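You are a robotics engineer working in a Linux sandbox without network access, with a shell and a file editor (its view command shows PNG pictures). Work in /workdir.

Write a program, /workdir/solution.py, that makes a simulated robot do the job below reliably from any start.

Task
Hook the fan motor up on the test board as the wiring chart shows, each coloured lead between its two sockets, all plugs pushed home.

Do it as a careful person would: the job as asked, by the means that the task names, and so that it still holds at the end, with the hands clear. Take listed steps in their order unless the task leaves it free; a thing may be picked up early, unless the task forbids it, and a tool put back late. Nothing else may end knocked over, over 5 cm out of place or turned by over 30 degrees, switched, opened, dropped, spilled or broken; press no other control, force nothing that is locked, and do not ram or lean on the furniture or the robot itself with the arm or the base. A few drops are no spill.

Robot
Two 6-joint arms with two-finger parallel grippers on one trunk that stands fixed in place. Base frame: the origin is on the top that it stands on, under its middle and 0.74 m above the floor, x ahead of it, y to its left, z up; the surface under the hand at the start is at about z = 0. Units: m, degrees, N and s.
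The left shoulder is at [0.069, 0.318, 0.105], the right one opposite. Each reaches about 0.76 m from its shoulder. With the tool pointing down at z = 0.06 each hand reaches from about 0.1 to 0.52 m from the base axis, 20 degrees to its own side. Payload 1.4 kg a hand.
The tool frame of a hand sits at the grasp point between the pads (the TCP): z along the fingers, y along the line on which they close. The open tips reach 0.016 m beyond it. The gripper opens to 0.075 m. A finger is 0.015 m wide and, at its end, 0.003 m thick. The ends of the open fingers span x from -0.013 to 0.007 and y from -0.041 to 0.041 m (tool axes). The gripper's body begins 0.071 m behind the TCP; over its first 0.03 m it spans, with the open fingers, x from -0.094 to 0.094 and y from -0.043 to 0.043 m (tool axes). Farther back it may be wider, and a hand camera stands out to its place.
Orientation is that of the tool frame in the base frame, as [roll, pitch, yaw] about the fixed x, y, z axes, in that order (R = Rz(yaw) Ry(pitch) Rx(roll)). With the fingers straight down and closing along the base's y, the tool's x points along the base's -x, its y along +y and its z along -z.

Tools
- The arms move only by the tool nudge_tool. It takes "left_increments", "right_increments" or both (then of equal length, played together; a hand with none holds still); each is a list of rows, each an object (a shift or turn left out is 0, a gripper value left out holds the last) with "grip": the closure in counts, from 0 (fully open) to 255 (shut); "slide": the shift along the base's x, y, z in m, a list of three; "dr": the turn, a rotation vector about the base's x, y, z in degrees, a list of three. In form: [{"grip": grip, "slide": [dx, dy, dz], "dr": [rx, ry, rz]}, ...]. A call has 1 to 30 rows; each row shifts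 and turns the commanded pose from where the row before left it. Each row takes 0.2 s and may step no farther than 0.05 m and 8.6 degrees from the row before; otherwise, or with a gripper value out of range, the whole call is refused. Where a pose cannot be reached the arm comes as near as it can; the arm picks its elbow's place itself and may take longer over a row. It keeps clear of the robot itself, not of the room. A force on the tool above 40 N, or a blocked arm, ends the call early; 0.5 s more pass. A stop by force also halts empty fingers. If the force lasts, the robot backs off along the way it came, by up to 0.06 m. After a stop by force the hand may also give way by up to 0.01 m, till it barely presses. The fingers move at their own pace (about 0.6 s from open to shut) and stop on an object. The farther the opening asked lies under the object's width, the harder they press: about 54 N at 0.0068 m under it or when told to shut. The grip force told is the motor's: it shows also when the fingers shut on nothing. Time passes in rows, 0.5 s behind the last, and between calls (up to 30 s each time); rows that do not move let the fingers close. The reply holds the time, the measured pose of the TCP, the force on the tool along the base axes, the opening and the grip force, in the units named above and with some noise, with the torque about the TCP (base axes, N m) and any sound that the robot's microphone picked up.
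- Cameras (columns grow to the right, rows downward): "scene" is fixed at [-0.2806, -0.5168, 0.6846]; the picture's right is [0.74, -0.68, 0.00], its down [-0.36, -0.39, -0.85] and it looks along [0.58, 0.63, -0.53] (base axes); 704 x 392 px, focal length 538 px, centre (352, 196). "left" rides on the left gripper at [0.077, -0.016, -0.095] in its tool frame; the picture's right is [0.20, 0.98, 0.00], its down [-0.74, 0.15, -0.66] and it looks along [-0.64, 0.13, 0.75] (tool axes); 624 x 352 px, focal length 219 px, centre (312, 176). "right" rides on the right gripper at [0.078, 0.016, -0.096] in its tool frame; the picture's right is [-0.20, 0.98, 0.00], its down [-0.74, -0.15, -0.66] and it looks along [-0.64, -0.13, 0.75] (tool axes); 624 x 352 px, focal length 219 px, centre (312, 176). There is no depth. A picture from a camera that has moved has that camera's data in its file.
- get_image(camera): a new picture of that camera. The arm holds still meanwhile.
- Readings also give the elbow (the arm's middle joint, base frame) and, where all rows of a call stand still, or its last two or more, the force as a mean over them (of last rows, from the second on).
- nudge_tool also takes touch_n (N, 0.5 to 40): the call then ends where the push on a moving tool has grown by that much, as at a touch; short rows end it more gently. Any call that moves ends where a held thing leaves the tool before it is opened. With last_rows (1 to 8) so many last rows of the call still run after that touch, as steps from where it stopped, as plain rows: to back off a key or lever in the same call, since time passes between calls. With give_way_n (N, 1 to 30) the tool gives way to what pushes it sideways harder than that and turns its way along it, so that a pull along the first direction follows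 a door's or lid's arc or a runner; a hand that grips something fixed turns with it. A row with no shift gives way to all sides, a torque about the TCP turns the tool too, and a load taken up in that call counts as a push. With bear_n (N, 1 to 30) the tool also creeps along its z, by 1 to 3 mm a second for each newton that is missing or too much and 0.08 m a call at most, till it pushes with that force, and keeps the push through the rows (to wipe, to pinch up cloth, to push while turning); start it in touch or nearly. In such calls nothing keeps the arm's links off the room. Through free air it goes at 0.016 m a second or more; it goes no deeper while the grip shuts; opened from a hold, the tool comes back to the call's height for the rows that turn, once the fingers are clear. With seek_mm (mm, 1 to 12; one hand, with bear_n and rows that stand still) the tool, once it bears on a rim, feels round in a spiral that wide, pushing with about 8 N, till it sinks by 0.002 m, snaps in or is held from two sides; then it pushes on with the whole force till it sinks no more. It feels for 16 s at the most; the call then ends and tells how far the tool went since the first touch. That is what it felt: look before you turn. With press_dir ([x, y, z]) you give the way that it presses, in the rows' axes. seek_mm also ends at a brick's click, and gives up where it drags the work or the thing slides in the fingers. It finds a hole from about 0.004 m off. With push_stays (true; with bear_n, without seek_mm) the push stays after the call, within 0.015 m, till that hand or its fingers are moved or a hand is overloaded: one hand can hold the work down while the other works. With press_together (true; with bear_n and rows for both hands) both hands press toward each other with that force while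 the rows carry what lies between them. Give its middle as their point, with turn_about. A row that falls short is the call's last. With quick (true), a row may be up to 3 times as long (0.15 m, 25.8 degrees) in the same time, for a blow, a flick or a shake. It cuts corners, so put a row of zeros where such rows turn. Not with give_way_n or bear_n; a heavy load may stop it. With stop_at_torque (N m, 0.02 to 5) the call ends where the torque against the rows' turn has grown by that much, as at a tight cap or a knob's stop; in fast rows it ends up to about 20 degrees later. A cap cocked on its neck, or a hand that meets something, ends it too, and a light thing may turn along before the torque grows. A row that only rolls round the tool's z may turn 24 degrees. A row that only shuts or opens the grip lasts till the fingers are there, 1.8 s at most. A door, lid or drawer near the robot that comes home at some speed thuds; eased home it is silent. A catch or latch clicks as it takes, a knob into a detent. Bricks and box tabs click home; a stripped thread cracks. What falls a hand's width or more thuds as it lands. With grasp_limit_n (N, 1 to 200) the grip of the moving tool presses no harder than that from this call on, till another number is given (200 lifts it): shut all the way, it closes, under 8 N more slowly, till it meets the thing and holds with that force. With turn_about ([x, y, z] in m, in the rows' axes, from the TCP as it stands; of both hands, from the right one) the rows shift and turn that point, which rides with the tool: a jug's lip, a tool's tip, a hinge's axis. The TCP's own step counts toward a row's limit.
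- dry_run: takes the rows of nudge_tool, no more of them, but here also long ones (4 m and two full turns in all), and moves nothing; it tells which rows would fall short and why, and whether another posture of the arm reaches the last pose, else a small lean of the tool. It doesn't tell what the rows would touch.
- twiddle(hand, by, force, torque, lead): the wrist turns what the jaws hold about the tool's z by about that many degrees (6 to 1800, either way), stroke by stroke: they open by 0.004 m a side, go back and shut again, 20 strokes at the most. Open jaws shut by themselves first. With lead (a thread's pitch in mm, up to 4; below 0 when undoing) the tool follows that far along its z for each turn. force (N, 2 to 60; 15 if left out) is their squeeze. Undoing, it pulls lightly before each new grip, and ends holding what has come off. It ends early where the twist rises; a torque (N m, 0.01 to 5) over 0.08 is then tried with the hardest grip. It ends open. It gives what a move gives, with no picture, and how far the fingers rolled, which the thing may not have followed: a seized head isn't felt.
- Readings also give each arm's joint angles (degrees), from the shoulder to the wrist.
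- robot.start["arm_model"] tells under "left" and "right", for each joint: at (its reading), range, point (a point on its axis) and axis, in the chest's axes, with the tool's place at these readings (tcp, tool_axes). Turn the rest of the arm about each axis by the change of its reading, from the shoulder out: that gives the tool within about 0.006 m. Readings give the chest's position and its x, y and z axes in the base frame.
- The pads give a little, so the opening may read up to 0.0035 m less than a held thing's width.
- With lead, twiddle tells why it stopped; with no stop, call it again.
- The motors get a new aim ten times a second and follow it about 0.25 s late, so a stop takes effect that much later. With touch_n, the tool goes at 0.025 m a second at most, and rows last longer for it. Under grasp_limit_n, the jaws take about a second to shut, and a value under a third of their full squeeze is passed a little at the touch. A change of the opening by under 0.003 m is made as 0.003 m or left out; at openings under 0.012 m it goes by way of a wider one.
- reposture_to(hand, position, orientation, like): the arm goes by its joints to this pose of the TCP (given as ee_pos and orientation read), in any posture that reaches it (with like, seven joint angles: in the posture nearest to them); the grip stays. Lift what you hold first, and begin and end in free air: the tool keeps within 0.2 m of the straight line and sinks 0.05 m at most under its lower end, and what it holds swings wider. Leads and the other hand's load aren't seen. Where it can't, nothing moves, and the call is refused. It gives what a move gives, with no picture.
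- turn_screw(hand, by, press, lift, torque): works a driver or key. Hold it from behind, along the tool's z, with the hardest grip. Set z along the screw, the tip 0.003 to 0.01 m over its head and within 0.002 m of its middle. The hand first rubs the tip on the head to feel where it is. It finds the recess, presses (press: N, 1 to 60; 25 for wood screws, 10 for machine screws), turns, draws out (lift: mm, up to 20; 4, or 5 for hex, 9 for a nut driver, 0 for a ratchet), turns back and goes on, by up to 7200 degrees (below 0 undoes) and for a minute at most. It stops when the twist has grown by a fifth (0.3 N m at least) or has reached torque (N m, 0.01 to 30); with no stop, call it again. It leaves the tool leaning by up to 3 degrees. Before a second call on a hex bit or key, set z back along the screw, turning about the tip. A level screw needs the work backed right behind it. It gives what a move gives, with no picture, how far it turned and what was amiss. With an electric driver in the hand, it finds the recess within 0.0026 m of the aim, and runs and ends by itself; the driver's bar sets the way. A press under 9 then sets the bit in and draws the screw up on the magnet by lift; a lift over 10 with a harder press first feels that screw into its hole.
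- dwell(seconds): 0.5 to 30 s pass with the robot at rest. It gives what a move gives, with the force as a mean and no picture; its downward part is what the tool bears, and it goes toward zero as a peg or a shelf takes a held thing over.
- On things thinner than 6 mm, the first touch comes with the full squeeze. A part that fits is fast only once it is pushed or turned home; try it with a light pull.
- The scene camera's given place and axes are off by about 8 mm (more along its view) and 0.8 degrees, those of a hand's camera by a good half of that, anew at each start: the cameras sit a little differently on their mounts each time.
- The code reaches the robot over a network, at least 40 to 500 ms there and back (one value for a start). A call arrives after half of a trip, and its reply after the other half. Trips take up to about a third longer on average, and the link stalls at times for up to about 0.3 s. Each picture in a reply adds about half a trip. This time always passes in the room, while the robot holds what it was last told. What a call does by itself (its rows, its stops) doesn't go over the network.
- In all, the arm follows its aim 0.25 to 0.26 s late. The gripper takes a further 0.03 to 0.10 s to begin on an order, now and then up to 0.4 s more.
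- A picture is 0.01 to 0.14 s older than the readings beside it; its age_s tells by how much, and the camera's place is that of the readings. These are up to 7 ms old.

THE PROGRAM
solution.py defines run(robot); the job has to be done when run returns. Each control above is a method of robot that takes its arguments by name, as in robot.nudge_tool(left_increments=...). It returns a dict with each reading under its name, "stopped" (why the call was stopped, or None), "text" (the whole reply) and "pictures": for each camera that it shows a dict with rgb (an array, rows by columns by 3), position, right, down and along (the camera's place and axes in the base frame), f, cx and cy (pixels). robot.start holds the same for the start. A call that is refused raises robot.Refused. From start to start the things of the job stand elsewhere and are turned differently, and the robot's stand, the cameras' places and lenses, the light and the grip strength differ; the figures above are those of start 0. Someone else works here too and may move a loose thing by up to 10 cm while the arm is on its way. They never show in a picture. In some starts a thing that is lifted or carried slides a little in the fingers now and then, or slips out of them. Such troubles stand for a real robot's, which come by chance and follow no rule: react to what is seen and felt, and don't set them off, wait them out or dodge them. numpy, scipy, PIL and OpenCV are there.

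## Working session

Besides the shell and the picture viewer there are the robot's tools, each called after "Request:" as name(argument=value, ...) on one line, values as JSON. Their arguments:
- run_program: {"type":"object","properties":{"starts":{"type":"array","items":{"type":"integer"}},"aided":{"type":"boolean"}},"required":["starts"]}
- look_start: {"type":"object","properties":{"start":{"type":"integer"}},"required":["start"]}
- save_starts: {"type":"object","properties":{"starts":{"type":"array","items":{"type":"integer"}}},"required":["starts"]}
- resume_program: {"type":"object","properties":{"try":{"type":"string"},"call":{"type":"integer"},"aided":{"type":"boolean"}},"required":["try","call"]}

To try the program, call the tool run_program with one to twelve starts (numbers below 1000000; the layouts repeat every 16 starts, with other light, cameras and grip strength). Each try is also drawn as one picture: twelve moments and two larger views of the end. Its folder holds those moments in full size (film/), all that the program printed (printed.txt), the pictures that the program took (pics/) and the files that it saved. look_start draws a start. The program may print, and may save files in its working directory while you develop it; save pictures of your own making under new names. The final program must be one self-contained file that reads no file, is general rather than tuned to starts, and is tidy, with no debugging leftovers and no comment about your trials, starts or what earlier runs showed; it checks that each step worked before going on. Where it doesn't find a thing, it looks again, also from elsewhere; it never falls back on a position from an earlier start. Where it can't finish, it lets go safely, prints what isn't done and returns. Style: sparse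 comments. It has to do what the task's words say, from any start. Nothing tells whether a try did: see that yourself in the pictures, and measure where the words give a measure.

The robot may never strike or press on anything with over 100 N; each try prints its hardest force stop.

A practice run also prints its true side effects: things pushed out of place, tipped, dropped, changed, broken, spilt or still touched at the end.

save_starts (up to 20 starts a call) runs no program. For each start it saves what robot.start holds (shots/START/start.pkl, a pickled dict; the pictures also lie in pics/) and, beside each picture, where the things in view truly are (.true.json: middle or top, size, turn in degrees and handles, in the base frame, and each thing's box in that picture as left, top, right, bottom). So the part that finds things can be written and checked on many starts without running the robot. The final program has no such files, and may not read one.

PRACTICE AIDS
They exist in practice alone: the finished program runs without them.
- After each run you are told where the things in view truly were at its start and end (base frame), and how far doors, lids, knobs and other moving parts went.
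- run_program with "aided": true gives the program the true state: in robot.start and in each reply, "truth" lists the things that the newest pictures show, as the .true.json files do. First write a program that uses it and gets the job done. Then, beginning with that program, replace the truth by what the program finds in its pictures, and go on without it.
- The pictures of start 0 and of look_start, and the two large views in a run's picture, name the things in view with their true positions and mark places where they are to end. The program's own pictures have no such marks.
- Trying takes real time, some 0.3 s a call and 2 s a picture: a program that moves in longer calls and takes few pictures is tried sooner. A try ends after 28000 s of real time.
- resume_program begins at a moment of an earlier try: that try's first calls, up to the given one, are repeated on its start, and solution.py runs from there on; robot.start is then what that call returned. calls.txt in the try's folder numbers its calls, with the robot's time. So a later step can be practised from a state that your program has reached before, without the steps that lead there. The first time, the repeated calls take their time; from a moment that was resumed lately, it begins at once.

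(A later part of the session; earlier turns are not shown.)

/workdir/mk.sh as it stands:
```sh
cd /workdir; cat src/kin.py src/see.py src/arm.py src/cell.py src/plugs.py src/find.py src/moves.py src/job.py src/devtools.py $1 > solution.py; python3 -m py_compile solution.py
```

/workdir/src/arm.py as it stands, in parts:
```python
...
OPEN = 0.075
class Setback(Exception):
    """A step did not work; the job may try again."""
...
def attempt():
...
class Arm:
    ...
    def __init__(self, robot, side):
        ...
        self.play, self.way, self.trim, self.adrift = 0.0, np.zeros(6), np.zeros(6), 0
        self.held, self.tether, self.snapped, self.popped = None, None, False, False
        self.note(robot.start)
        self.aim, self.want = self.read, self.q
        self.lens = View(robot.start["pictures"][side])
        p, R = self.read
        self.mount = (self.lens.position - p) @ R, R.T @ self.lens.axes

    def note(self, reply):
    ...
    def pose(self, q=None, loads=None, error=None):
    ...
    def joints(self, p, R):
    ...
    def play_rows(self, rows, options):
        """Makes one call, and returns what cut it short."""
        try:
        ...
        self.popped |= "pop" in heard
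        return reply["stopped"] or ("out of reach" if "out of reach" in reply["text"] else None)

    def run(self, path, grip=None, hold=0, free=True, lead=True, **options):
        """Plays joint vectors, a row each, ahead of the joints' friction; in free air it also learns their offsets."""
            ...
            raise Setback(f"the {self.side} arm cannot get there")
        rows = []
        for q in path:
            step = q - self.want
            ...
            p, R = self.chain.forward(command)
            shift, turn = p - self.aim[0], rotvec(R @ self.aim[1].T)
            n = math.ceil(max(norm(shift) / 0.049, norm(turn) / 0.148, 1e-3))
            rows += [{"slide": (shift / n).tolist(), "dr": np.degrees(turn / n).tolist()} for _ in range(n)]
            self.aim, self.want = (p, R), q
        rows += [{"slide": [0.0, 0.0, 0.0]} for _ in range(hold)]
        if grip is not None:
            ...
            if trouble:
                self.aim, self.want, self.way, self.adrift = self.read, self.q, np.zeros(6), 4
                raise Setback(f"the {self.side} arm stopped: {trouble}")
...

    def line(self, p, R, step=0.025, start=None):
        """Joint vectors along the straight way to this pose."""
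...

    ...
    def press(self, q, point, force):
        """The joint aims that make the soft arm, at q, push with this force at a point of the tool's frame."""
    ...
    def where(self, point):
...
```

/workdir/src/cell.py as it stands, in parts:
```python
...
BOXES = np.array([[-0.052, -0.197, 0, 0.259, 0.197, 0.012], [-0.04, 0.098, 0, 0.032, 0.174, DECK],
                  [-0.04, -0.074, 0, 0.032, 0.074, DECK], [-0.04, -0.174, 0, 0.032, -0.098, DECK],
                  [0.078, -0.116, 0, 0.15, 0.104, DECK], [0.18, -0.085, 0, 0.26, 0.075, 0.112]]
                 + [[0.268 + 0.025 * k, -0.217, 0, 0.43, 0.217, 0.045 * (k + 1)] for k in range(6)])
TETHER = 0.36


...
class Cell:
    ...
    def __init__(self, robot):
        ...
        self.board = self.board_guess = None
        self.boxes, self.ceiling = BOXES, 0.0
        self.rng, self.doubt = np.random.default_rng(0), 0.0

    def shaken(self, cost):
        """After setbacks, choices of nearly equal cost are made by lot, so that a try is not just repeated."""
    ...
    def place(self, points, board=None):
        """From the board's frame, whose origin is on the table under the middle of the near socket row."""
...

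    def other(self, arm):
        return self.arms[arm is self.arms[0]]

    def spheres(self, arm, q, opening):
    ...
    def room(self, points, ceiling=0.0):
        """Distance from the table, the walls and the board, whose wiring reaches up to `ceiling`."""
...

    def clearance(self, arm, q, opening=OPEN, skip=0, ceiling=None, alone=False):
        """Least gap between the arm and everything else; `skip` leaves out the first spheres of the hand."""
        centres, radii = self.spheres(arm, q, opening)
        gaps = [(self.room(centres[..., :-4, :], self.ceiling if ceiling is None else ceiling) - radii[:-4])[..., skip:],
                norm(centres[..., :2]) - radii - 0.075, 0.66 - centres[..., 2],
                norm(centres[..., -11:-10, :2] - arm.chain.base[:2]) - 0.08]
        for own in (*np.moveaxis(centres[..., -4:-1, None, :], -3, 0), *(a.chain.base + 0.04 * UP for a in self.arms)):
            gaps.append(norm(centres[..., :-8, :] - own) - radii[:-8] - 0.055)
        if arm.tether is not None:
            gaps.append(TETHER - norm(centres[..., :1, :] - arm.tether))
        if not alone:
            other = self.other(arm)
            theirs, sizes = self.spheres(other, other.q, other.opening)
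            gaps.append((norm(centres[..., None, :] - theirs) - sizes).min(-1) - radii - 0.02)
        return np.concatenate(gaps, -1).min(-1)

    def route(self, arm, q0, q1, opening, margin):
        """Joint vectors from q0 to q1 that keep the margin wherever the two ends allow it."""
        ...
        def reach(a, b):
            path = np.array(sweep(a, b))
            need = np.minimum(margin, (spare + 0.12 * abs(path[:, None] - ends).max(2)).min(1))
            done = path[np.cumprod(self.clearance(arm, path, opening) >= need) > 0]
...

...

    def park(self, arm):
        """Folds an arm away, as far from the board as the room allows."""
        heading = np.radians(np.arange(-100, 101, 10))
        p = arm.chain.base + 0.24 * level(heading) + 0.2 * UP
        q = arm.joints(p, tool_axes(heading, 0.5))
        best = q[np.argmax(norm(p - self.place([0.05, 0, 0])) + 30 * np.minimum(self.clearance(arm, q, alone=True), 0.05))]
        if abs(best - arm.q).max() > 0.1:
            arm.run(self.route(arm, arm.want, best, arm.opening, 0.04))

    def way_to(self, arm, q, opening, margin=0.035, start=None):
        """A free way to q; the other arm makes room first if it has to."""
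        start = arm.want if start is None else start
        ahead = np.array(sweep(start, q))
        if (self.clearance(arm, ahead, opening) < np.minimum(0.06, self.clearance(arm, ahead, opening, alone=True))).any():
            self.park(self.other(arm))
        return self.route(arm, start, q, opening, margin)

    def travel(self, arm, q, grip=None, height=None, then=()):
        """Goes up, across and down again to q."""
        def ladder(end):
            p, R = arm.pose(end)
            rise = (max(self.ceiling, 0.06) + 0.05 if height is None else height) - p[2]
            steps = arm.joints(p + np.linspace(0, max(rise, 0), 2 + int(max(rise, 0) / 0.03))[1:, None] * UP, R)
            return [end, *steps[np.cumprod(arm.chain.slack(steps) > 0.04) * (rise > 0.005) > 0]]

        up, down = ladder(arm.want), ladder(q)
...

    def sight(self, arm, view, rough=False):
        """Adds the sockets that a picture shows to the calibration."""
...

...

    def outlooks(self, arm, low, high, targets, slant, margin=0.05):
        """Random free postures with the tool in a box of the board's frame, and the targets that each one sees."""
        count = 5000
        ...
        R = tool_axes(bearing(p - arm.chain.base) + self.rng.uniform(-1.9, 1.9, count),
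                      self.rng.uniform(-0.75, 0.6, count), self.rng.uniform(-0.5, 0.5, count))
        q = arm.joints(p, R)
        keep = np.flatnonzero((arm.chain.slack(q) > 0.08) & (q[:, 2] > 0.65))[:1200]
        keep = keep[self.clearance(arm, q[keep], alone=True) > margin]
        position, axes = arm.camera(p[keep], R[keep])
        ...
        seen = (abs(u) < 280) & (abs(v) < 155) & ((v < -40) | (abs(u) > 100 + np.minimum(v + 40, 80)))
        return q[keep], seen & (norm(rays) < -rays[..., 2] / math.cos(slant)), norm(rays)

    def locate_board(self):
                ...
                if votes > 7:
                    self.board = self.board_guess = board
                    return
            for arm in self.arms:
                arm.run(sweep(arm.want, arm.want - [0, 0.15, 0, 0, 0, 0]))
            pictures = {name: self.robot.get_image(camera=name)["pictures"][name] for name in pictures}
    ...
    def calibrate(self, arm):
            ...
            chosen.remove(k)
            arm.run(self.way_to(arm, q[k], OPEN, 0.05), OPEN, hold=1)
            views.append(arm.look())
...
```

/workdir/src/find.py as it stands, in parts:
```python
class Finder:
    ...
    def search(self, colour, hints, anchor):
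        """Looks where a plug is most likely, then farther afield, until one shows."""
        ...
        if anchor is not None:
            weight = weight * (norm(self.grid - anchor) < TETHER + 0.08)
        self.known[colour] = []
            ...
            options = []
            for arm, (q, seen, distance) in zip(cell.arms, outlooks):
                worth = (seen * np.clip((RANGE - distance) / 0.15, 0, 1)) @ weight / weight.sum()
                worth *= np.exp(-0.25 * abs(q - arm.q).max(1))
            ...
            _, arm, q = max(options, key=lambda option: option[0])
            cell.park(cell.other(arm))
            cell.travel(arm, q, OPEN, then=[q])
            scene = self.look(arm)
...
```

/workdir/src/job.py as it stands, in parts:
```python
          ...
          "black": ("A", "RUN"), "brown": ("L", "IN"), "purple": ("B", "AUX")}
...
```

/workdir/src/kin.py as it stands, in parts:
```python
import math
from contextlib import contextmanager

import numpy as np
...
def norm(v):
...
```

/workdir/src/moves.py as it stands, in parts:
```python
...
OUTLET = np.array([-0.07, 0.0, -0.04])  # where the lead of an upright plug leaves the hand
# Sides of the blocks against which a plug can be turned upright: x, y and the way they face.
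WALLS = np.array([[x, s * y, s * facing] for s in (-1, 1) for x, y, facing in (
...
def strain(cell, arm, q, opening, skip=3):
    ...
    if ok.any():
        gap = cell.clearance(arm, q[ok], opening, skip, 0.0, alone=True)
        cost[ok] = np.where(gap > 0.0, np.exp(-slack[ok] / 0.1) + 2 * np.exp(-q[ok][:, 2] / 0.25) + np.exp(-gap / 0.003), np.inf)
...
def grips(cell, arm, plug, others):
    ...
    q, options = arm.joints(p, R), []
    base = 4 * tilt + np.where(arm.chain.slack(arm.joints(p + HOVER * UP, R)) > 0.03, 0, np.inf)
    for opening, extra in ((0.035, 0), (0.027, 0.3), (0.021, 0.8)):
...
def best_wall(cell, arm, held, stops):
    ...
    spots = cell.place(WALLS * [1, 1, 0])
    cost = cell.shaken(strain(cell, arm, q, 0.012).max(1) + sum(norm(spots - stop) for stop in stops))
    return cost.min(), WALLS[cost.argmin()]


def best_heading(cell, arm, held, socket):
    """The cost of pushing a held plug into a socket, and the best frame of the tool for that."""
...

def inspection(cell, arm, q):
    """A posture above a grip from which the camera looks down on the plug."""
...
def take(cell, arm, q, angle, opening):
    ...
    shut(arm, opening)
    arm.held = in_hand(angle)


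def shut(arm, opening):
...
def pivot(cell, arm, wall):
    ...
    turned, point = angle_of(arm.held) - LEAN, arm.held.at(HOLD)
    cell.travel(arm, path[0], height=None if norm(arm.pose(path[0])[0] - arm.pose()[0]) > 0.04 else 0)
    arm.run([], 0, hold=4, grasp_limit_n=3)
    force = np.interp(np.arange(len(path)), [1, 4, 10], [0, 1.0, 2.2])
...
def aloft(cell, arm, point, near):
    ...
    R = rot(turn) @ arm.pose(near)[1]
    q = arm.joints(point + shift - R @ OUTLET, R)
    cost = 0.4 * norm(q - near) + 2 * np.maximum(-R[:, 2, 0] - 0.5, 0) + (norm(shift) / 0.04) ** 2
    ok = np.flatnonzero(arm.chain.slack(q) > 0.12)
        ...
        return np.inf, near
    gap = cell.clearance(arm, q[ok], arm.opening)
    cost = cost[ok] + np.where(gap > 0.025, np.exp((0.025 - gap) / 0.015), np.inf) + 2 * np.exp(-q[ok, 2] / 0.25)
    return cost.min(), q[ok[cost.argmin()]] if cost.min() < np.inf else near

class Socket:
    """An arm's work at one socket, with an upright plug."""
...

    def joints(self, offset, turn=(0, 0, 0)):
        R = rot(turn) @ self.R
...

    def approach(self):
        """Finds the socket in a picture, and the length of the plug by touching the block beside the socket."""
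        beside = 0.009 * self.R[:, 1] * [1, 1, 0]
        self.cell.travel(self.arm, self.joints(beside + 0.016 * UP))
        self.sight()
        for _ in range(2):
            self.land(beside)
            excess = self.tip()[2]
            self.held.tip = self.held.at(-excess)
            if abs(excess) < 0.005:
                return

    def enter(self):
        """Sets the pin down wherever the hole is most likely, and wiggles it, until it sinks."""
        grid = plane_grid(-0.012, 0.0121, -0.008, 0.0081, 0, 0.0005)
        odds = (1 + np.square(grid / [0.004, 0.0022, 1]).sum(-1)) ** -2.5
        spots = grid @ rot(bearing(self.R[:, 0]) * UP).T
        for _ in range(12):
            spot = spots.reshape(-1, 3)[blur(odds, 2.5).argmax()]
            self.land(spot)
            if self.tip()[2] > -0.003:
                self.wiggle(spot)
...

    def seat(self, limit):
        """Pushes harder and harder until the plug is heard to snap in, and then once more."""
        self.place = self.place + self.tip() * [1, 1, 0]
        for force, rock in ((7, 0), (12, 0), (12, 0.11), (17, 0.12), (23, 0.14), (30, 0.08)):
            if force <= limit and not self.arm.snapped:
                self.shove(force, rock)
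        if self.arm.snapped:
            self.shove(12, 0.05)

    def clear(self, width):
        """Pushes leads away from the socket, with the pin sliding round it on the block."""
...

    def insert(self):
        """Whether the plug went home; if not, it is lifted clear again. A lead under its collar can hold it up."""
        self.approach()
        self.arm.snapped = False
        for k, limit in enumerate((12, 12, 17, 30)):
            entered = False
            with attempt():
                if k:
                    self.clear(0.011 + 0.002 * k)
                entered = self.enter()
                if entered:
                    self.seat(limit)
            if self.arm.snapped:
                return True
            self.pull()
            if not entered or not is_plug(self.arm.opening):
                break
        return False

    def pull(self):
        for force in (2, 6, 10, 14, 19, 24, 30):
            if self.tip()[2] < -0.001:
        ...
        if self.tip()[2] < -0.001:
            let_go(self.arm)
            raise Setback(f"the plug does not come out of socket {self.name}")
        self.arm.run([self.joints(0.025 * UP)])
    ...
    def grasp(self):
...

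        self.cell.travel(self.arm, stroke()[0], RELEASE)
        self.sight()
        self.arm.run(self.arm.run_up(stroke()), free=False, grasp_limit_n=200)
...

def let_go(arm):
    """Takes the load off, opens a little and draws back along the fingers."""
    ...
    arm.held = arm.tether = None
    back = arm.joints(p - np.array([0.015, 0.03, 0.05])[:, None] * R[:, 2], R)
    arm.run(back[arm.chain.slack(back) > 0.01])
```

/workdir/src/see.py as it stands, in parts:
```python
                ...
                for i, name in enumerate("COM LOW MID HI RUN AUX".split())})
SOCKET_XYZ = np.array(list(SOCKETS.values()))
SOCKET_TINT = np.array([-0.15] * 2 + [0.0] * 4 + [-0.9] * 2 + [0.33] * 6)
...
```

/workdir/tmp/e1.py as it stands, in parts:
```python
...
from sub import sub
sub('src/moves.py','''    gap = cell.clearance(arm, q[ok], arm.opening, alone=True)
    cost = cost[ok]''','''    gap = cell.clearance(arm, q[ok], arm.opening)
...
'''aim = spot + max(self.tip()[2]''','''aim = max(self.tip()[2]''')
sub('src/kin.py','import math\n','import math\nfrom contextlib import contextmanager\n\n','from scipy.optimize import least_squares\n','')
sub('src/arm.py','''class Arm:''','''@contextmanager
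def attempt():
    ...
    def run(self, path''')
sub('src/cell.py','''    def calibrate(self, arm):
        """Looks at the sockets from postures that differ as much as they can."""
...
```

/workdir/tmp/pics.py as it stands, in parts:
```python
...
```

View /workdir/tmp/a.png

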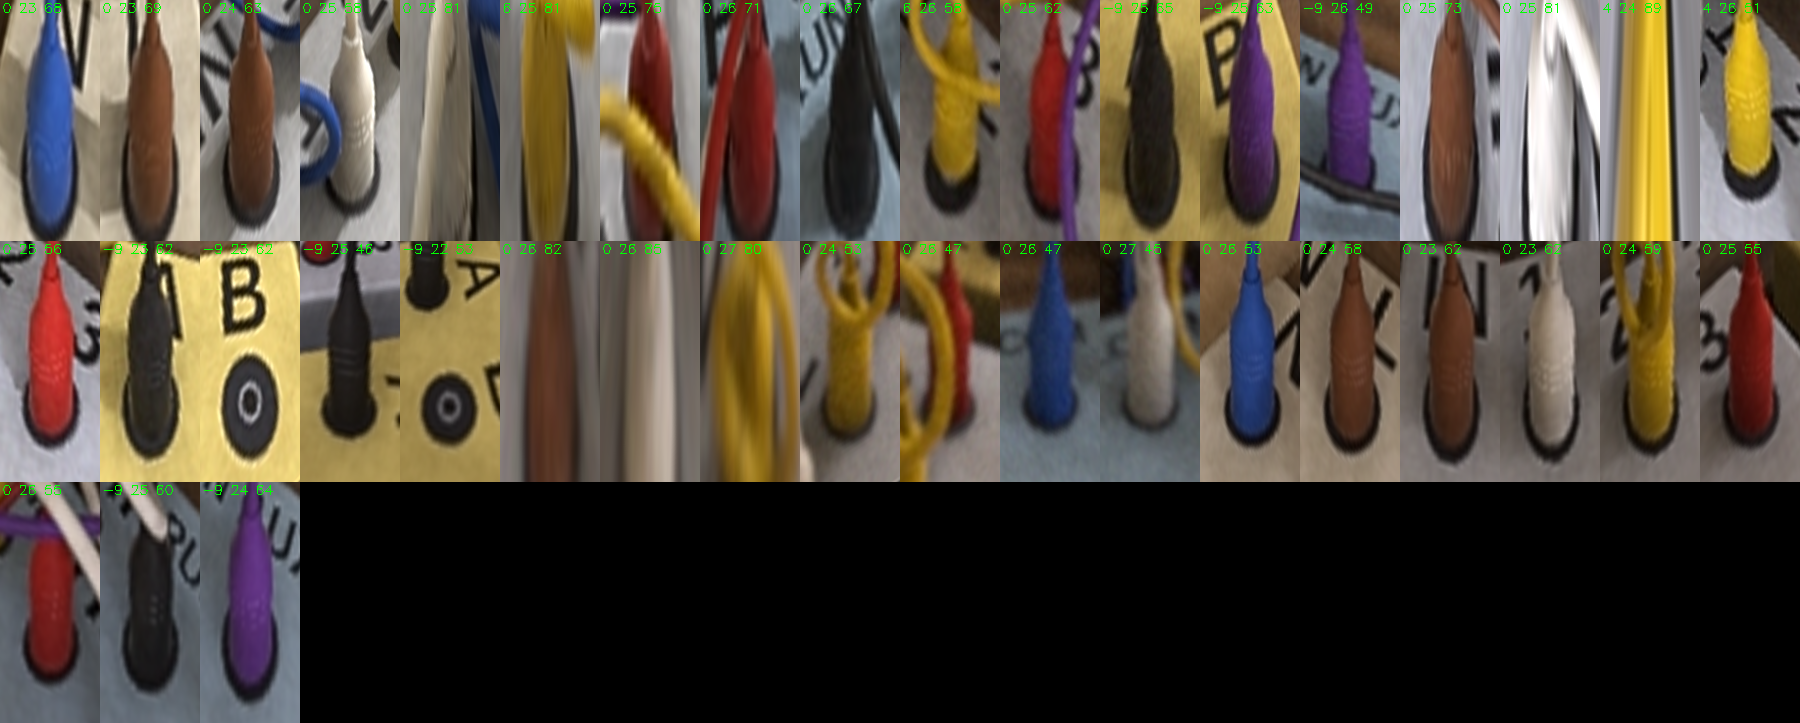

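```bash
cd /workdir; grep -v "^   \(known\|plan\)" runs/025_start101/say.txt | sed -n '/^#21[0-9] /,/^#233 /p' | cut -c1-150 | tail -28; python3 - <<'EOF'
import pickle
V=pickle.load(open('/workdir/runs/025_start101/views.pkl','rb')); print([k for k in V if 190<k<260])
EOF
```

```text
#210 444.3 l seat/shove n2 p[ -4 -13  70] e[ 9.4 -4.  15.6] r[-1.6 -3.2  0.2] F[-0.8  0.6 19.1] op 0.0121 tip[ -0.8   0.8 -18.3] ['heard: snap']
#211 447.0 l seat/shove n11 p[ -4 -13  69] e[ 9.5 -4.4 14.1] r[-1.1 -2.8  0.1] F[-0.1  0.6 19.3] op 0.0121 tip[ -0.9   0.8 -19.8] 
   SEATED T [ 3.4  0.1 40.8] phi 13.2 side 0.1
#212 447.8 l free_mate/plug_in/let_go n1 p[ -3 -14  70] e[ 0.5 -0.5  1.7] r[-0.2 -0.5  0.1] F[-2.4  3.   8.4] op 0.0121 tip[ -0.1   0.1 -18.1] 
#213 449.2 l free_mate/plug_in/let_go n0 p[ -4 -13  68] e[-0.3  0.  -0.5] r[-0.   0.1  0.2] F[0.9 0.9 5.2] op 0.026 tip[ -1.3   0.8 -20.3] 
#214 450.3 l free_mate/plug_in/let_go n3 p[-18  -3 111] e[-5.   4.1 -6. ] r[0.9 1.5 0. ] F[-3.1 -1.4 -4. ] op 0.0262 
===== yellow ['MID'] cpu 22
#215 451.5 l fetch/search/travel n2 p[-15  -4 169] e[-2.   2.2 -1.5] r[ 0.5  0.6 -0. ] F[-3.2  1.7 -4.7] op 0.0262 
#216 457.2 l fetch/search/travel n14 p[ -73 -146  147] e[-2.7  2.1  2.4] r[-0.4 -0.4  0.8] F[ 2.8 -1.3  2.8] op 0.075 
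#217 look l search/look
#218 458.5 l fetch/travel n1 p[ -72 -149  169] e[-0.8 -0.6 -1.3] r[ 0.2 -0.3 -0.6] F[-4.7  1.4 -4.2] op 0.075 
#220 470.3 l fetch/travel n29 p[ -99 -137   69] e[ 1.7 -2.4  1.5] r[-1.2 -0.1  0.3] F[ 0.3 -1.   0.9] op 0.075 
#221 look l fetch/look
#222 472.9 l fetch/take n7 p[-100 -134   33] e[ 0.7 -0.9 -0.1] r[-0.2 -0.3  0.6] F[0.3 2.2 2.9] op 0.035 
#223 474.1 l fetch/take n3 p[ -99 -134   18] e[ 1.4 -0.8  2.2] r[-0.1 -0.1  0.3] F[0.3 2.  7. ] op 0.035 
#224 475.7 l take/shut n0 p[-101 -132   16] e[-0.6  1.1  0.3] r[0.6 0.4 0.1] F[0.2 0.6 6.3] op 0.0121 
   wall [ 0.032 -0.138  0.   ]
#225 480.7 l pivot/travel n16 p[  61 -141   60] e[-1.1 -2.7  0.6] r[-0.3  0.2 -0.4] F[ 3.1 -1.2  2.1] op 0.0121 
#226 482.1 l connect/pivot n0 p[  60 -140   59] e[-2.  -2.2 -0.5] r[-0.2  0.3 -0.5] F[-0.1  0.4  1.1] op 0.0125 
#227 485.3 l connect/pivot n11 p[  33 -138   64] e[14.5 -3.3  1. ] r[-1.  -3.8  0.5] F[ 4.3 -1.3  0.4] op 0.0125 
#228 486.5 l connect/pivot n0 p[  33 -138   64] e[14.2 -3.1  1. ] r[-0.9 -3.7  0.5] F[ 2.9 -0.3  0.4] op 0.0119 
#229 489.1 l connect/pivot n9 p[  29 -139   79] e[18.2 -3.2  1.6] r[-0.7 -3.9  0.8] F[ 5.  -2.1  0.2] op 0.0119 
   GAUGE T [ 7.5  0.  39.4] phi 29.5
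#230 490.1 l connect/pivot n2 p[  33 -139   77] e[ 0.1  0.2 -1.3] r[-0.3 -0.1 -0.1] F[-4.9  2.8 -3.2] op 0.0119 
#231 494.6 l approach/travel n18 p[117  29  98] e[ 1.5  1.5 -2. ] r[ 0.   0.4 -0. ] F[ 0.7 -1.2  3. ] op 0.0119 tip[ 7.7  8.1 13.9] 
#232 look l approach/sight
#233 496.7 l approach/land n7 p[116  29  88] e[ 5.8 -2.1 13.8] r[-0.5 -2.2 -0.1] F[-2.5  0.7  9. ] op 0.0119 tip[6.5 8.  4.2] 
[217, 221, 232, 245, 257]
```

```bash
cd /workdir && python3 sh.py 025_101 2 1.3 - 217 221 232 245
```

```text
(no output)
```

View /workdir/tmp/a.png

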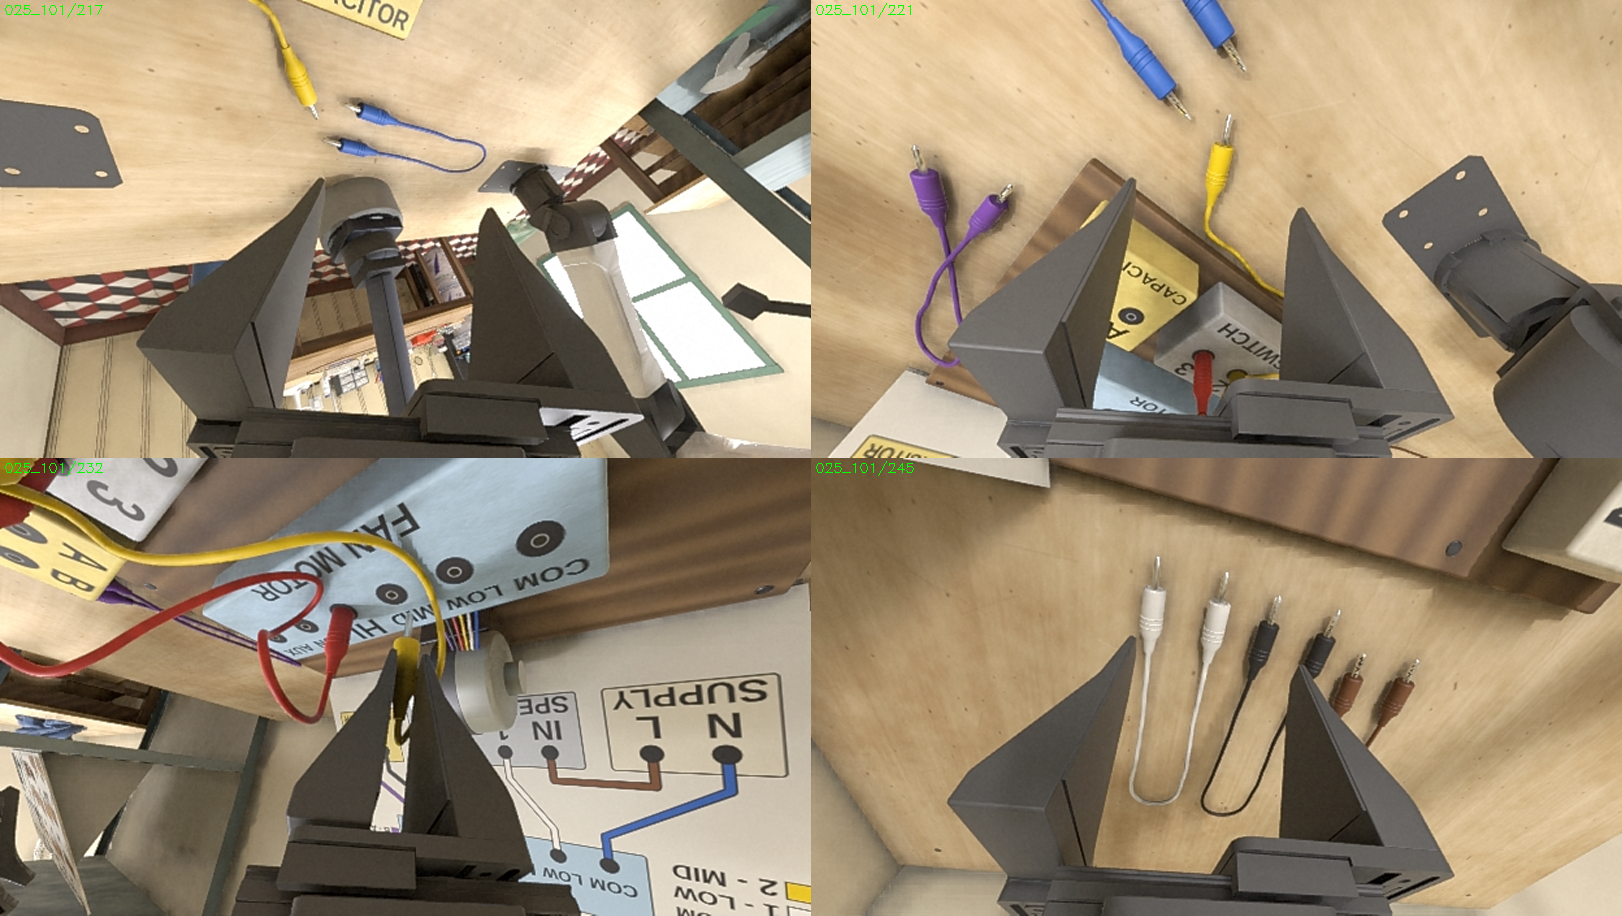

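```bash
cd /workdir && cat tmp/sub.py; cat tmp/k2.py | head -40
```

```text
def sub(f,*pairs):
    s=open('/workdir/'+f).read()
    for a,b in zip(pairs[::2],pairs[1::2]):
        assert s.count(a)==1,(f,a,s.count(a)); s=s.replace(a,b)
    open('/workdir/'+f,'w').write(s)
exec(open('/workdir/tmp/load.py').read()); exec(open('/workdir/sim.py').read())
for s in (0,3,8):
    sim=Sim(s); job=Job(sim); cell=job.cell; cell.locate_board(); job.finder=Finder(cell)
    for a in cell.arms: cell.park(a)
    name='2'; arm=cell.arms[np.argmin([best_heading(cell,a,in_hand(LEAN),cell.place(SOCKETS[name]))[0] for a in cell.arms])]
    arm.held=in_hand(LEAN); arm.opening=.012; sim.op[arm.side]=.012
    S=Socket(cell,arm,name,arm.held); t=sim.t; print(S.insert(),sim.t-t,sim.n); arm.held=None
    for n in SOCKETS: job.mark(n,True)
    sim.trace=[]; t=sim.t; job.review(); print(sim.t-t, mm(min(p[2] for k,p,R in sim.trace[10:])))
```

```bash
cd /workdir && python3 - <<'EOF'
exec(open('tmp/sub.py').read())
sub('src/kin.py','import math\n','import math\nimport re\n')
sub('src/arm.py',
'''        self.held, self.tether, self.snapped, self.popped = None, None, False, False
        self.note(robot.start)
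        self.aim, self.want = self.read, self.q
''','''        self.held, self.tether, self.snapped, self.popped = None, None, False, False
        self.outlet = 1  # the held plug's lead leaves the fingers away from the camera; -1: toward it
        self.note(robot.start)
        self.aim, self.want, self.home = self.read, self.q, self.q
''',
'''        """Makes one call, and returns what cut it short."""''','''        """Makes one call, keeps track of the commanded pose, and returns what cut the call short."""''',
'''        return reply["stopped"] or ("out of reach" if''','''        steps = np.array([row["slide"] + row["dr"] for row in rows])
        short = re.search(r"out of reach.*?row (\\d+).*?short by ([\\d.]+) m", reply["text"])
        if short:
            steps = steps[:int(short[1])]
            steps[-1] *= max(1 - float(short[2]) / (norm(steps[-1, :3]) + 1e-6), 0)
        for step in steps:
            self.aim = self.aim[0] + step[:3], rot(np.radians(step[3:])) @ self.aim[1]
        self.aim = self.read if reply["stopped"] else self.aim
        return reply["stopped"] or ("out of reach" if''',
'''        rows = []
        for q in path:''','''        rows, last = [], self.aim
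        for q in path:''',
'''p - self.aim[0], rotvec(R @ self.aim[1].T)''','''p - last[0], rotvec(R @ last[1].T)''',
'''self.aim, self.want = (p, R), q
        rows += [{"slide": [0.0, 0.0, 0.0]} for''','''last, self.want = (p, R), q
        rows += [{"slide": [0.0] * 3, "dr": [0.0] * 3} for''',
'''self.aim, self.want, self.way, self.adrift = self.read, self.q, np.zeros(6), 4''','''self.want, self.way, self.adrift = self.q, np.zeros(6), 4''')
s=open('src/arm.py').read(); a=s.index('    def line(self'); print(s[a:a+200])
sub('src/cell.py',
'TETHER = 0.36\n','TETHER = 0.3  # how far the fingers may take a plug from its seated mate\n',
'''        self.boxes, self.ceiling = BOXES, 0.0
''','''        self.seated, self.boxes, self.ceiling = set(), BOXES, 0.0
''',
'''    def other(self, arm):''','''    def socket(self, name):
        return self.place(SOCKETS[name])

    def mark(self, name, seated):
        self.seated = self.seated | {name} if seated else self.seated - {name}
        posts = [[*(SOCKETS[n] - [0.006, 0.006, 0]), *(SOCKETS[n] + [0.006, 0.006, 0.036])] for n in sorted(self.seated)]
        self.boxes, self.ceiling = np.array([*BOXES, *posts]), 0.12 if self.seated else 0.0

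    def other(self, arm):''',
'ceiling=None, alone=False):','ceiling=None, parked=False):',
'''`skip` leaves out the first spheres of the hand."""
        centres, radii = self.spheres(arm, q, opening)
        gaps = [(self.room(centres[..., :-4, :], self.ceiling if ceiling is None else ceiling) - radii[:-4])[..., skip:],
                norm(centres[..., :2]) - radii - 0.075, 0.66 - centres[..., 2],
                norm(centres[..., -11:-10, :2] - arm.chain.base[:2]) - 0.08]
        for own in (*np.moveaxis(centres[..., -4:-1, None, :], -3, 0), *(a.chain.base + 0.04 * UP for a in self.arms)):
            gaps.append(norm(centres[..., :-8, :] - own) - radii[:-8] - 0.055)
        if arm.tether is not None:
            gaps.append(TETHER - norm(centres[..., :1, :] - arm.tether))
        if not alone:
            other = self.other(arm)
            theirs, sizes = self.spheres(other, other.q, other.opening)
            gaps.append((norm(centres[..., None, :] - theirs) - sizes).min(-1) - radii - 0.02)
        return np.concatenate(gaps, -1).min(-1)
''','''the first `skip` spheres may touch the work."""
        (centres, radii), other = self.spheres(arm, q, opening), self.other(arm)
        theirs, sizes = self.spheres(other, other.home if parked else other.q, OPEN)
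        gaps = [self.room(centres[..., skip:-4, :], self.ceiling if ceiling is None else ceiling) - radii[skip:-4],
                norm(centres[..., :2]) - radii - 0.075, 0.66 - centres[..., 2],
                norm(centres[..., -11:-10, :2] - arm.chain.base[:2]) - 0.08,
                (norm(centres[..., None, :] - theirs) - sizes).min(-1) - radii - 0.035]
        for own in (*np.moveaxis(centres[..., -4:-1, None, :], -3, 0), *(a.chain.base + 0.04 * UP for a in self.arms)):
            gaps.append(norm(centres[..., :-8, :] - own) - radii[:-8] - 0.063)
        if arm.tether is not None:
            gaps.append(TETHER - norm(centres[..., 1:2, :] - arm.tether))
        return np.concatenate(gaps, -1).min(-1)

    def fits(self, arm, q):
        """Whether the arm can take these postures without meeting the robot itself."""
        return (arm.chain.slack(q) > 0.02) & (self.clearance(arm, np.nan_to_num(q), 0.03, skip=28, parked=True) > -0.006)

    def as_far_as_fits(self, arm, path):
        return list(path[np.cumprod(self.fits(arm, path)) > 0])
''',
'spare + 0.12 * abs','spare + 0.08 * abs',
'''        """Folds an arm away, as far from the board as the room allows."""
        heading = np.radians(np.arange(-100, 101, 10))
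        p = arm.chain.base + 0.24 * level(heading) + 0.2 * UP
        q = arm.joints(p, tool_axes(heading, 0.5))
        best = q[np.argmax(norm(p - self.place([0.05, 0, 0])) + 30 * np.minimum(self.clearance(arm, q, alone=True), 0.05))]
        if abs(best - arm.q).max() > 0.1:
            arm.run(self.route(arm, arm.want, best, arm.opening, 0.04))
''','''        if abs(arm.home - arm.q).max() > 0.1:
            self.travel(arm, arm.home, politely=False)
''',
'''    def park(self, arm):''','''    def choose_home(self, arm):
        """A folded posture that leaves the other arm as much of the work as the room allows."""
        q = np.radians(vector(*np.meshgrid(range(-100, 101, 10), (-50, -35, -20), (80, 95, 110), (45, 70), 90, 0))).reshape(-1, 6)
        work = self.place(plane_grid(-0.2, 0.21, -0.35, 0.36, 0.18, 0.1)).reshape(-1, 3)
        centres, radii = self.spheres(arm, q, OPEN)
        apart = (norm(centres[:, :, None] - work) - radii[:, None]).min(1)
        arm.home = q[np.argmin(np.exp(-apart / 0.1).sum(1) - 1e3 * np.minimum(self.clearance(arm, q, parked=True), 0.04))]

    def park(self, arm):''')
s=open('src/cell.py').read()
a=s.index('    def park(self, arm):'); b=s.index('    def sight(self')
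s=s[:a]+'''    def park(self, arm):
        if abs(arm.home - arm.q).max() > 0.1:
            self.travel(arm, arm.home)

    def travel(self, arm, q, grip=None, height=None, then=(), via=(), margin=0.02):
        """Goes up, across and down again to q; unless that is its home, the other arm makes room first."""
        def ladder(end):
            p, R = arm.pose(end)
            rise = (max(self.ceiling, 0.06) + 0.05 if height is None else height) - p[2]
            steps = arm.joints(p + np.linspace(0, max(rise, 0), 2 + int(max(rise, 0) / 0.03))[1:, None] * UP, R)
            return [end, *self.as_far_as_fits(arm, steps)] if rise > 0.005 else [end]

        if q is not arm.home:
            self.park(self.other(arm))
        up, down = ladder(arm.want), ladder(q)
        across = self.tour(arm, [up[-1], *via, down[-1]], arm.opening if grip is None else grip, margin)
        if grip is not None and len(up) > 1:
            arm.run(up[1:])
            up = up[-1:]
        arm.run([*up[1:], *across, *down[-2::-1], *then], grip)

    def tour(self, arm, stops, opening, margin):
        return [q for a, b in zip(stops, stops[1:]) for q in self.route(arm, a, b, opening, margin)]

'''+s[b:]
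open('src/cell.py','w').write(s)
sub('src/cell.py',
'def outlooks(self, arm, low, high, targets, slant, margin=0.05):','def outlooks(self, arm, low, high, targets, slant, margin, lean=0.6):',
'''and the targets that each one sees."""''','''the targets that each one sees, and the rays."""''',
'self.rng.uniform(-0.75, 0.6, count)','self.rng.uniform(-0.75, lean, count)',
'q[keep], alone=True) > margin','q[keep], parked=True) > margin',
'math.cos(slant)), norm(rays)','math.cos(slant)), rays',
'''                    self.board = self.board_guess = board
                    return''','''                    self.board = self.board_guess = board
                    for arm in self.arms:
                        self.choose_home(arm)
                    return''',
'''            arm.run(self.way_to(arm, q[k], OPEN, 0.05), OPEN, hold=1)''','''            self.travel(arm, q[k], OPEN, height=0, then=[q[k]], margin=0.05)''')
sub('src/find.py',
'''            for arm, (q, seen, distance) in zip(cell.arms, outlooks):
                worth = (seen * np.clip((RANGE - distance)''','''            for arm, (q, seen, rays) in zip(cell.arms, outlooks):
                worth = (seen * np.clip((RANGE - norm(rays))''',
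'''            cell.park(cell.other(arm))
''','', 'TETHER + 0.08','TETHER + 0.12')
EOF
```

```text
    def line(self, p, R, step=0.025, start=None):
        """Joint vectors along the straight way to this pose."""
        p0, R0 = self.pose(self.want if start is None else start)
        turn = rotv
```

```bash
cd /workdir && python3 - <<'EOF'
exec(open('tmp/sub.py').read())
sub('src/cell.py','''            self.travel(arm, arm.home)
''','''            self.travel(arm, arm.home, margin=0.04)
''')
sub('src/moves.py',
'''# Sides of the blocks''','''HEADINGS = np.radians(np.arange(-180, 180, 7.5))
# Sides of the blocks''',
'skip, 0.0, alone=True)','skip, 0.0, parked=True)',
'np.where(arm.chain.slack(arm.joints(p + HOVER * UP, R)) > 0.03, 0, np.inf)','np.where(cell.fits(arm, arm.joints(p + HOVER * UP, R)), 0, np.inf)',
'''    cost = cell.shaken(strain(cell, arm, q, 0.012).max(1) + sum(norm(spots - stop) for stop in stops))
''','''    busy = sum(0.15 * np.exp(-(norm((spots - cell.socket(name))[:, :2]) / 0.07) ** 2) for name in cell.seated)
    cost = cell.shaken(strain(cell, arm, q, 0.012).max(1) + busy + sum(norm(spots - stop) for stop in stops))
''',
'''    cell.travel(arm, path[0], height=None if norm(arm.pose(path[0])[0] - arm.pose()[0]) > 0.04 else 0)
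''','''    carry(cell, arm, path[0])
''',
'''np.maximum(-R[:, 2, 0] - 0.5, 0)''','''np.maximum(-arm.outlet * R[:, 2, 0] - 0.5, 0)''',
'''point + shift - R @ OUTLET, R)''','''point + shift - R @ (OUTLET * [arm.outlet, 1, 1]), R)''',
'''    arm.held = in_hand(angle)

''','''    arm.held, arm.outlet = in_hand(angle), 1 if angle > 0 else -1

''',
'''    gap = cell.clearance(arm, q[ok], arm.opening)
''','''    gap = cell.clearance(arm, q[ok], arm.opening, parked=True)
''')
s=open('src/moves.py').read()
a=s.index('def best_heading'); b=s.index('def inspection')
s=s[:a]+'''def heading_costs(cell, arm, held, name):
    """For each heading, the cost of pushing a held plug into this socket."""
    R = tool_axes(HEADINGS, angle_of(held))
    q = arm.joints(cell.socket(name) + np.array([-HOME, 0.05])[:, None, None] * UP - R @ held.tip, R)
    cost = strain(cell, arm, q, RELEASE).max(0) + 0.05 * np.nan_to_num(q[0, :, 5] ** 2)
    return np.where(cell.fits(arm, arm.press(q[0], held.tip, -20 * UP)), cost, np.inf)


def lead_costs(cell, name, outlet, mate):
    """For each heading, the risk that the lead gets under its own plug, or comes to lie on a free socket."""
    socket, out = cell.socket(name), outlet * level(HEADINGS)
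    cost = 2 * np.maximum(0.3 - out @ level(bearing(mate - socket)).T, 0)
    if MATES[name] in cell.seated or np.ndim(mate) == 1:
        free = np.array([cell.socket(other) for other in SOCKETS if other not in cell.seated | {MATES[name]}])
        cost = cost + 0.7 * (np.exp(-(norm(socket + 0.06 * out[:, None] - free) / 0.06) ** 2).sum(1) - math.exp(-1))
    return cost


'''+s[b:]
a=s.index('class Socket:'); b=s.index('    def joints(self, offset')
s=s[:a]+'''def carry(cell, arm, q, height=None, then=()):
    """Takes a held plug to q. A lead whose other end is plugged in goes high over that end, clear of the other plugs."""
    via = []
    if arm.tether is not None and norm(arm.pose(q)[0] - arm.pose()[0]) > 0.05:
        cost, top = aloft(cell, arm, arm.tether + 0.27 * UP, (arm.want + q) / 2)
        via = [top] if cost < np.inf else []
    cell.travel(arm, q, height=height, then=then, via=via)


class Socket:
    """An arm's work at one socket, with an upright plug whose lead runs to `mate`."""

    def __init__(self, cell, arm, name, held, mate):
        self.cell, self.arm, self.name, self.held, self.mate = cell, arm, name, held, mate
        self.tried = []

    def face(self):
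        """Chooses the hand's heading, unlike those that were tried before."""
        cost = heading_costs(self.cell, self.arm, self.held, self.name)
        cost += lead_costs(self.cell, self.name, self.arm.outlet, self.mate)
        cost += sum(0.6 * np.exp(-(wrap(HEADINGS - heading) / 0.35) ** 2) for heading in self.tried)
        if cost.min() == np.inf:
            raise Setback(f"socket {self.name} is out of reach")
        self.tried.append(HEADINGS[self.cell.shaken(cost).argmin()])
        self.R = tool_axes(self.tried[-1], angle_of(self.held))
        self.place, self.shift = self.cell.socket(self.name), np.zeros(3)

'''+s[b:]
a=s.index('    def approach(self'); b=s.index('    def enter(self')
s=s[:a]+'''    def approach(self):
        """Comes in with the lead trailing, finds the socket in a picture and the plug's length by touching the block."""
        self.face()
        beside, out = 0.009 * self.R[:, 1] * [1, 1, 0], self.arm.outlet * level(self.tried[-1])
        way = [(0, 0.016), (0, 0.035), (0, 0.06)] + [(0, 0.085), (0.035, 0.085), (0.07, 0.085)] * (self.arm.tether is not None)
        points = self.place + beside + np.array(way) @ [out, UP]
        path = self.cell.as_far_as_fits(self.arm, self.arm.joints(points - self.R @ self.held.tip, self.R))[::-1]
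        if not path:
            raise Setback(f"socket {self.name} is out of reach")
        carry(self.cell, self.arm, path[0], max(self.arm.pose(path[0])[0][2], 0.15), path[1:])
        self.sight()
        for _ in range(2):
            self.land(beside)
            excess = self.tip()[2]
            self.held.tip = self.held.at(-excess)
            if abs(excess) < 0.005:
                break
        if not 0.028 < self.held.tip[2] < 0.054:
            raise Setback("the plug has shifted in the fingers")

'''+s[b:]
a=s.index('    def seat(self'); b=s.index('    def clear(self')
s=s[:a]+'''    def seat(self, limit):
        """Pushes harder and harder until the plug is heard to snap in, and then once more."""
        for force, rock in ((7, 0), (12, 0), (12, 0.11), (17, 0.12), (22, 0.12)):
            if force <= limit and not self.arm.snapped:
                self.shove(force, rock)
        if self.arm.snapped:
            self.shove(12, 0.05)

'''+s[b:]
a=s.index('    def insert(self'); b=s.index('    def pull(self')
s=s[:a]+'''    def insert(self):
        """Whether the plug went home. A lead under its collar holds it up; then it comes out for another go."""
        for k, limit in enumerate((12, 12, 12, 22)):
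            self.approach()
            if k:
                self.clear(0.012 + 0.001 * k)
            if not self.enter():
                return False
            self.held.tip = self.held.tip - self.tip() * [1, 1, 0] @ self.R
            self.arm.snapped, self.shift = False, np.zeros(3)
            with attempt():
                self.seat(limit)
            if self.arm.snapped:
                return True
            self.pull()
            if not is_plug(self.arm.opening):
                raise Setback("the plug slipped out of the fingers")
        return False

'''+s[b:]
open('src/moves.py','w').write(s)
sub('src/moves.py',
'''        for force in (2, 6, 10, 14, 19, 24, 30):''','''        for force in (2, 6, 10, 14, 19, 24, 28):''',
'''            let_go(self.arm)
''','''            self.cell.mark(self.name, True)
            let_go(self.cell, self.arm)
''',
'''        self.cell.travel(self.arm, stroke()[0], RELEASE)
''','''        self.arm.outlet = 1
        self.face()
        self.cell.travel(self.arm, stroke()[0], RELEASE)
''',
'def let_go(arm):','def let_go(cell, arm):',
'''    back = arm.joints(p - np.array([0.015, 0.03, 0.05])[:, None] * R[:, 2], R)
    arm.run(back[arm.chain.slack(back) > 0.01])''','''    arm.run(cell.as_far_as_fits(arm, arm.joints(p - np.array([0.015, 0.03, 0.05])[:, None] * R[:, 2], R)))''')
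sub('src/see.py','''SOCKET_XYZ =''','''WIRING = {"blue": ("N", "COM"), "brown": ("L", "IN"), "white": ("1", "LOW"), "yellow": ("2", "MID"),
          "red": ("3", "HI"), "black": ("A", "RUN"), "purple": ("B", "AUX")}  # as on the chart
MATES = {a: b for ends in WIRING.values() for a, b in (ends, ends[::-1])}
SOCKET_XYZ =''')
EOF
```

```text
(no output)
```

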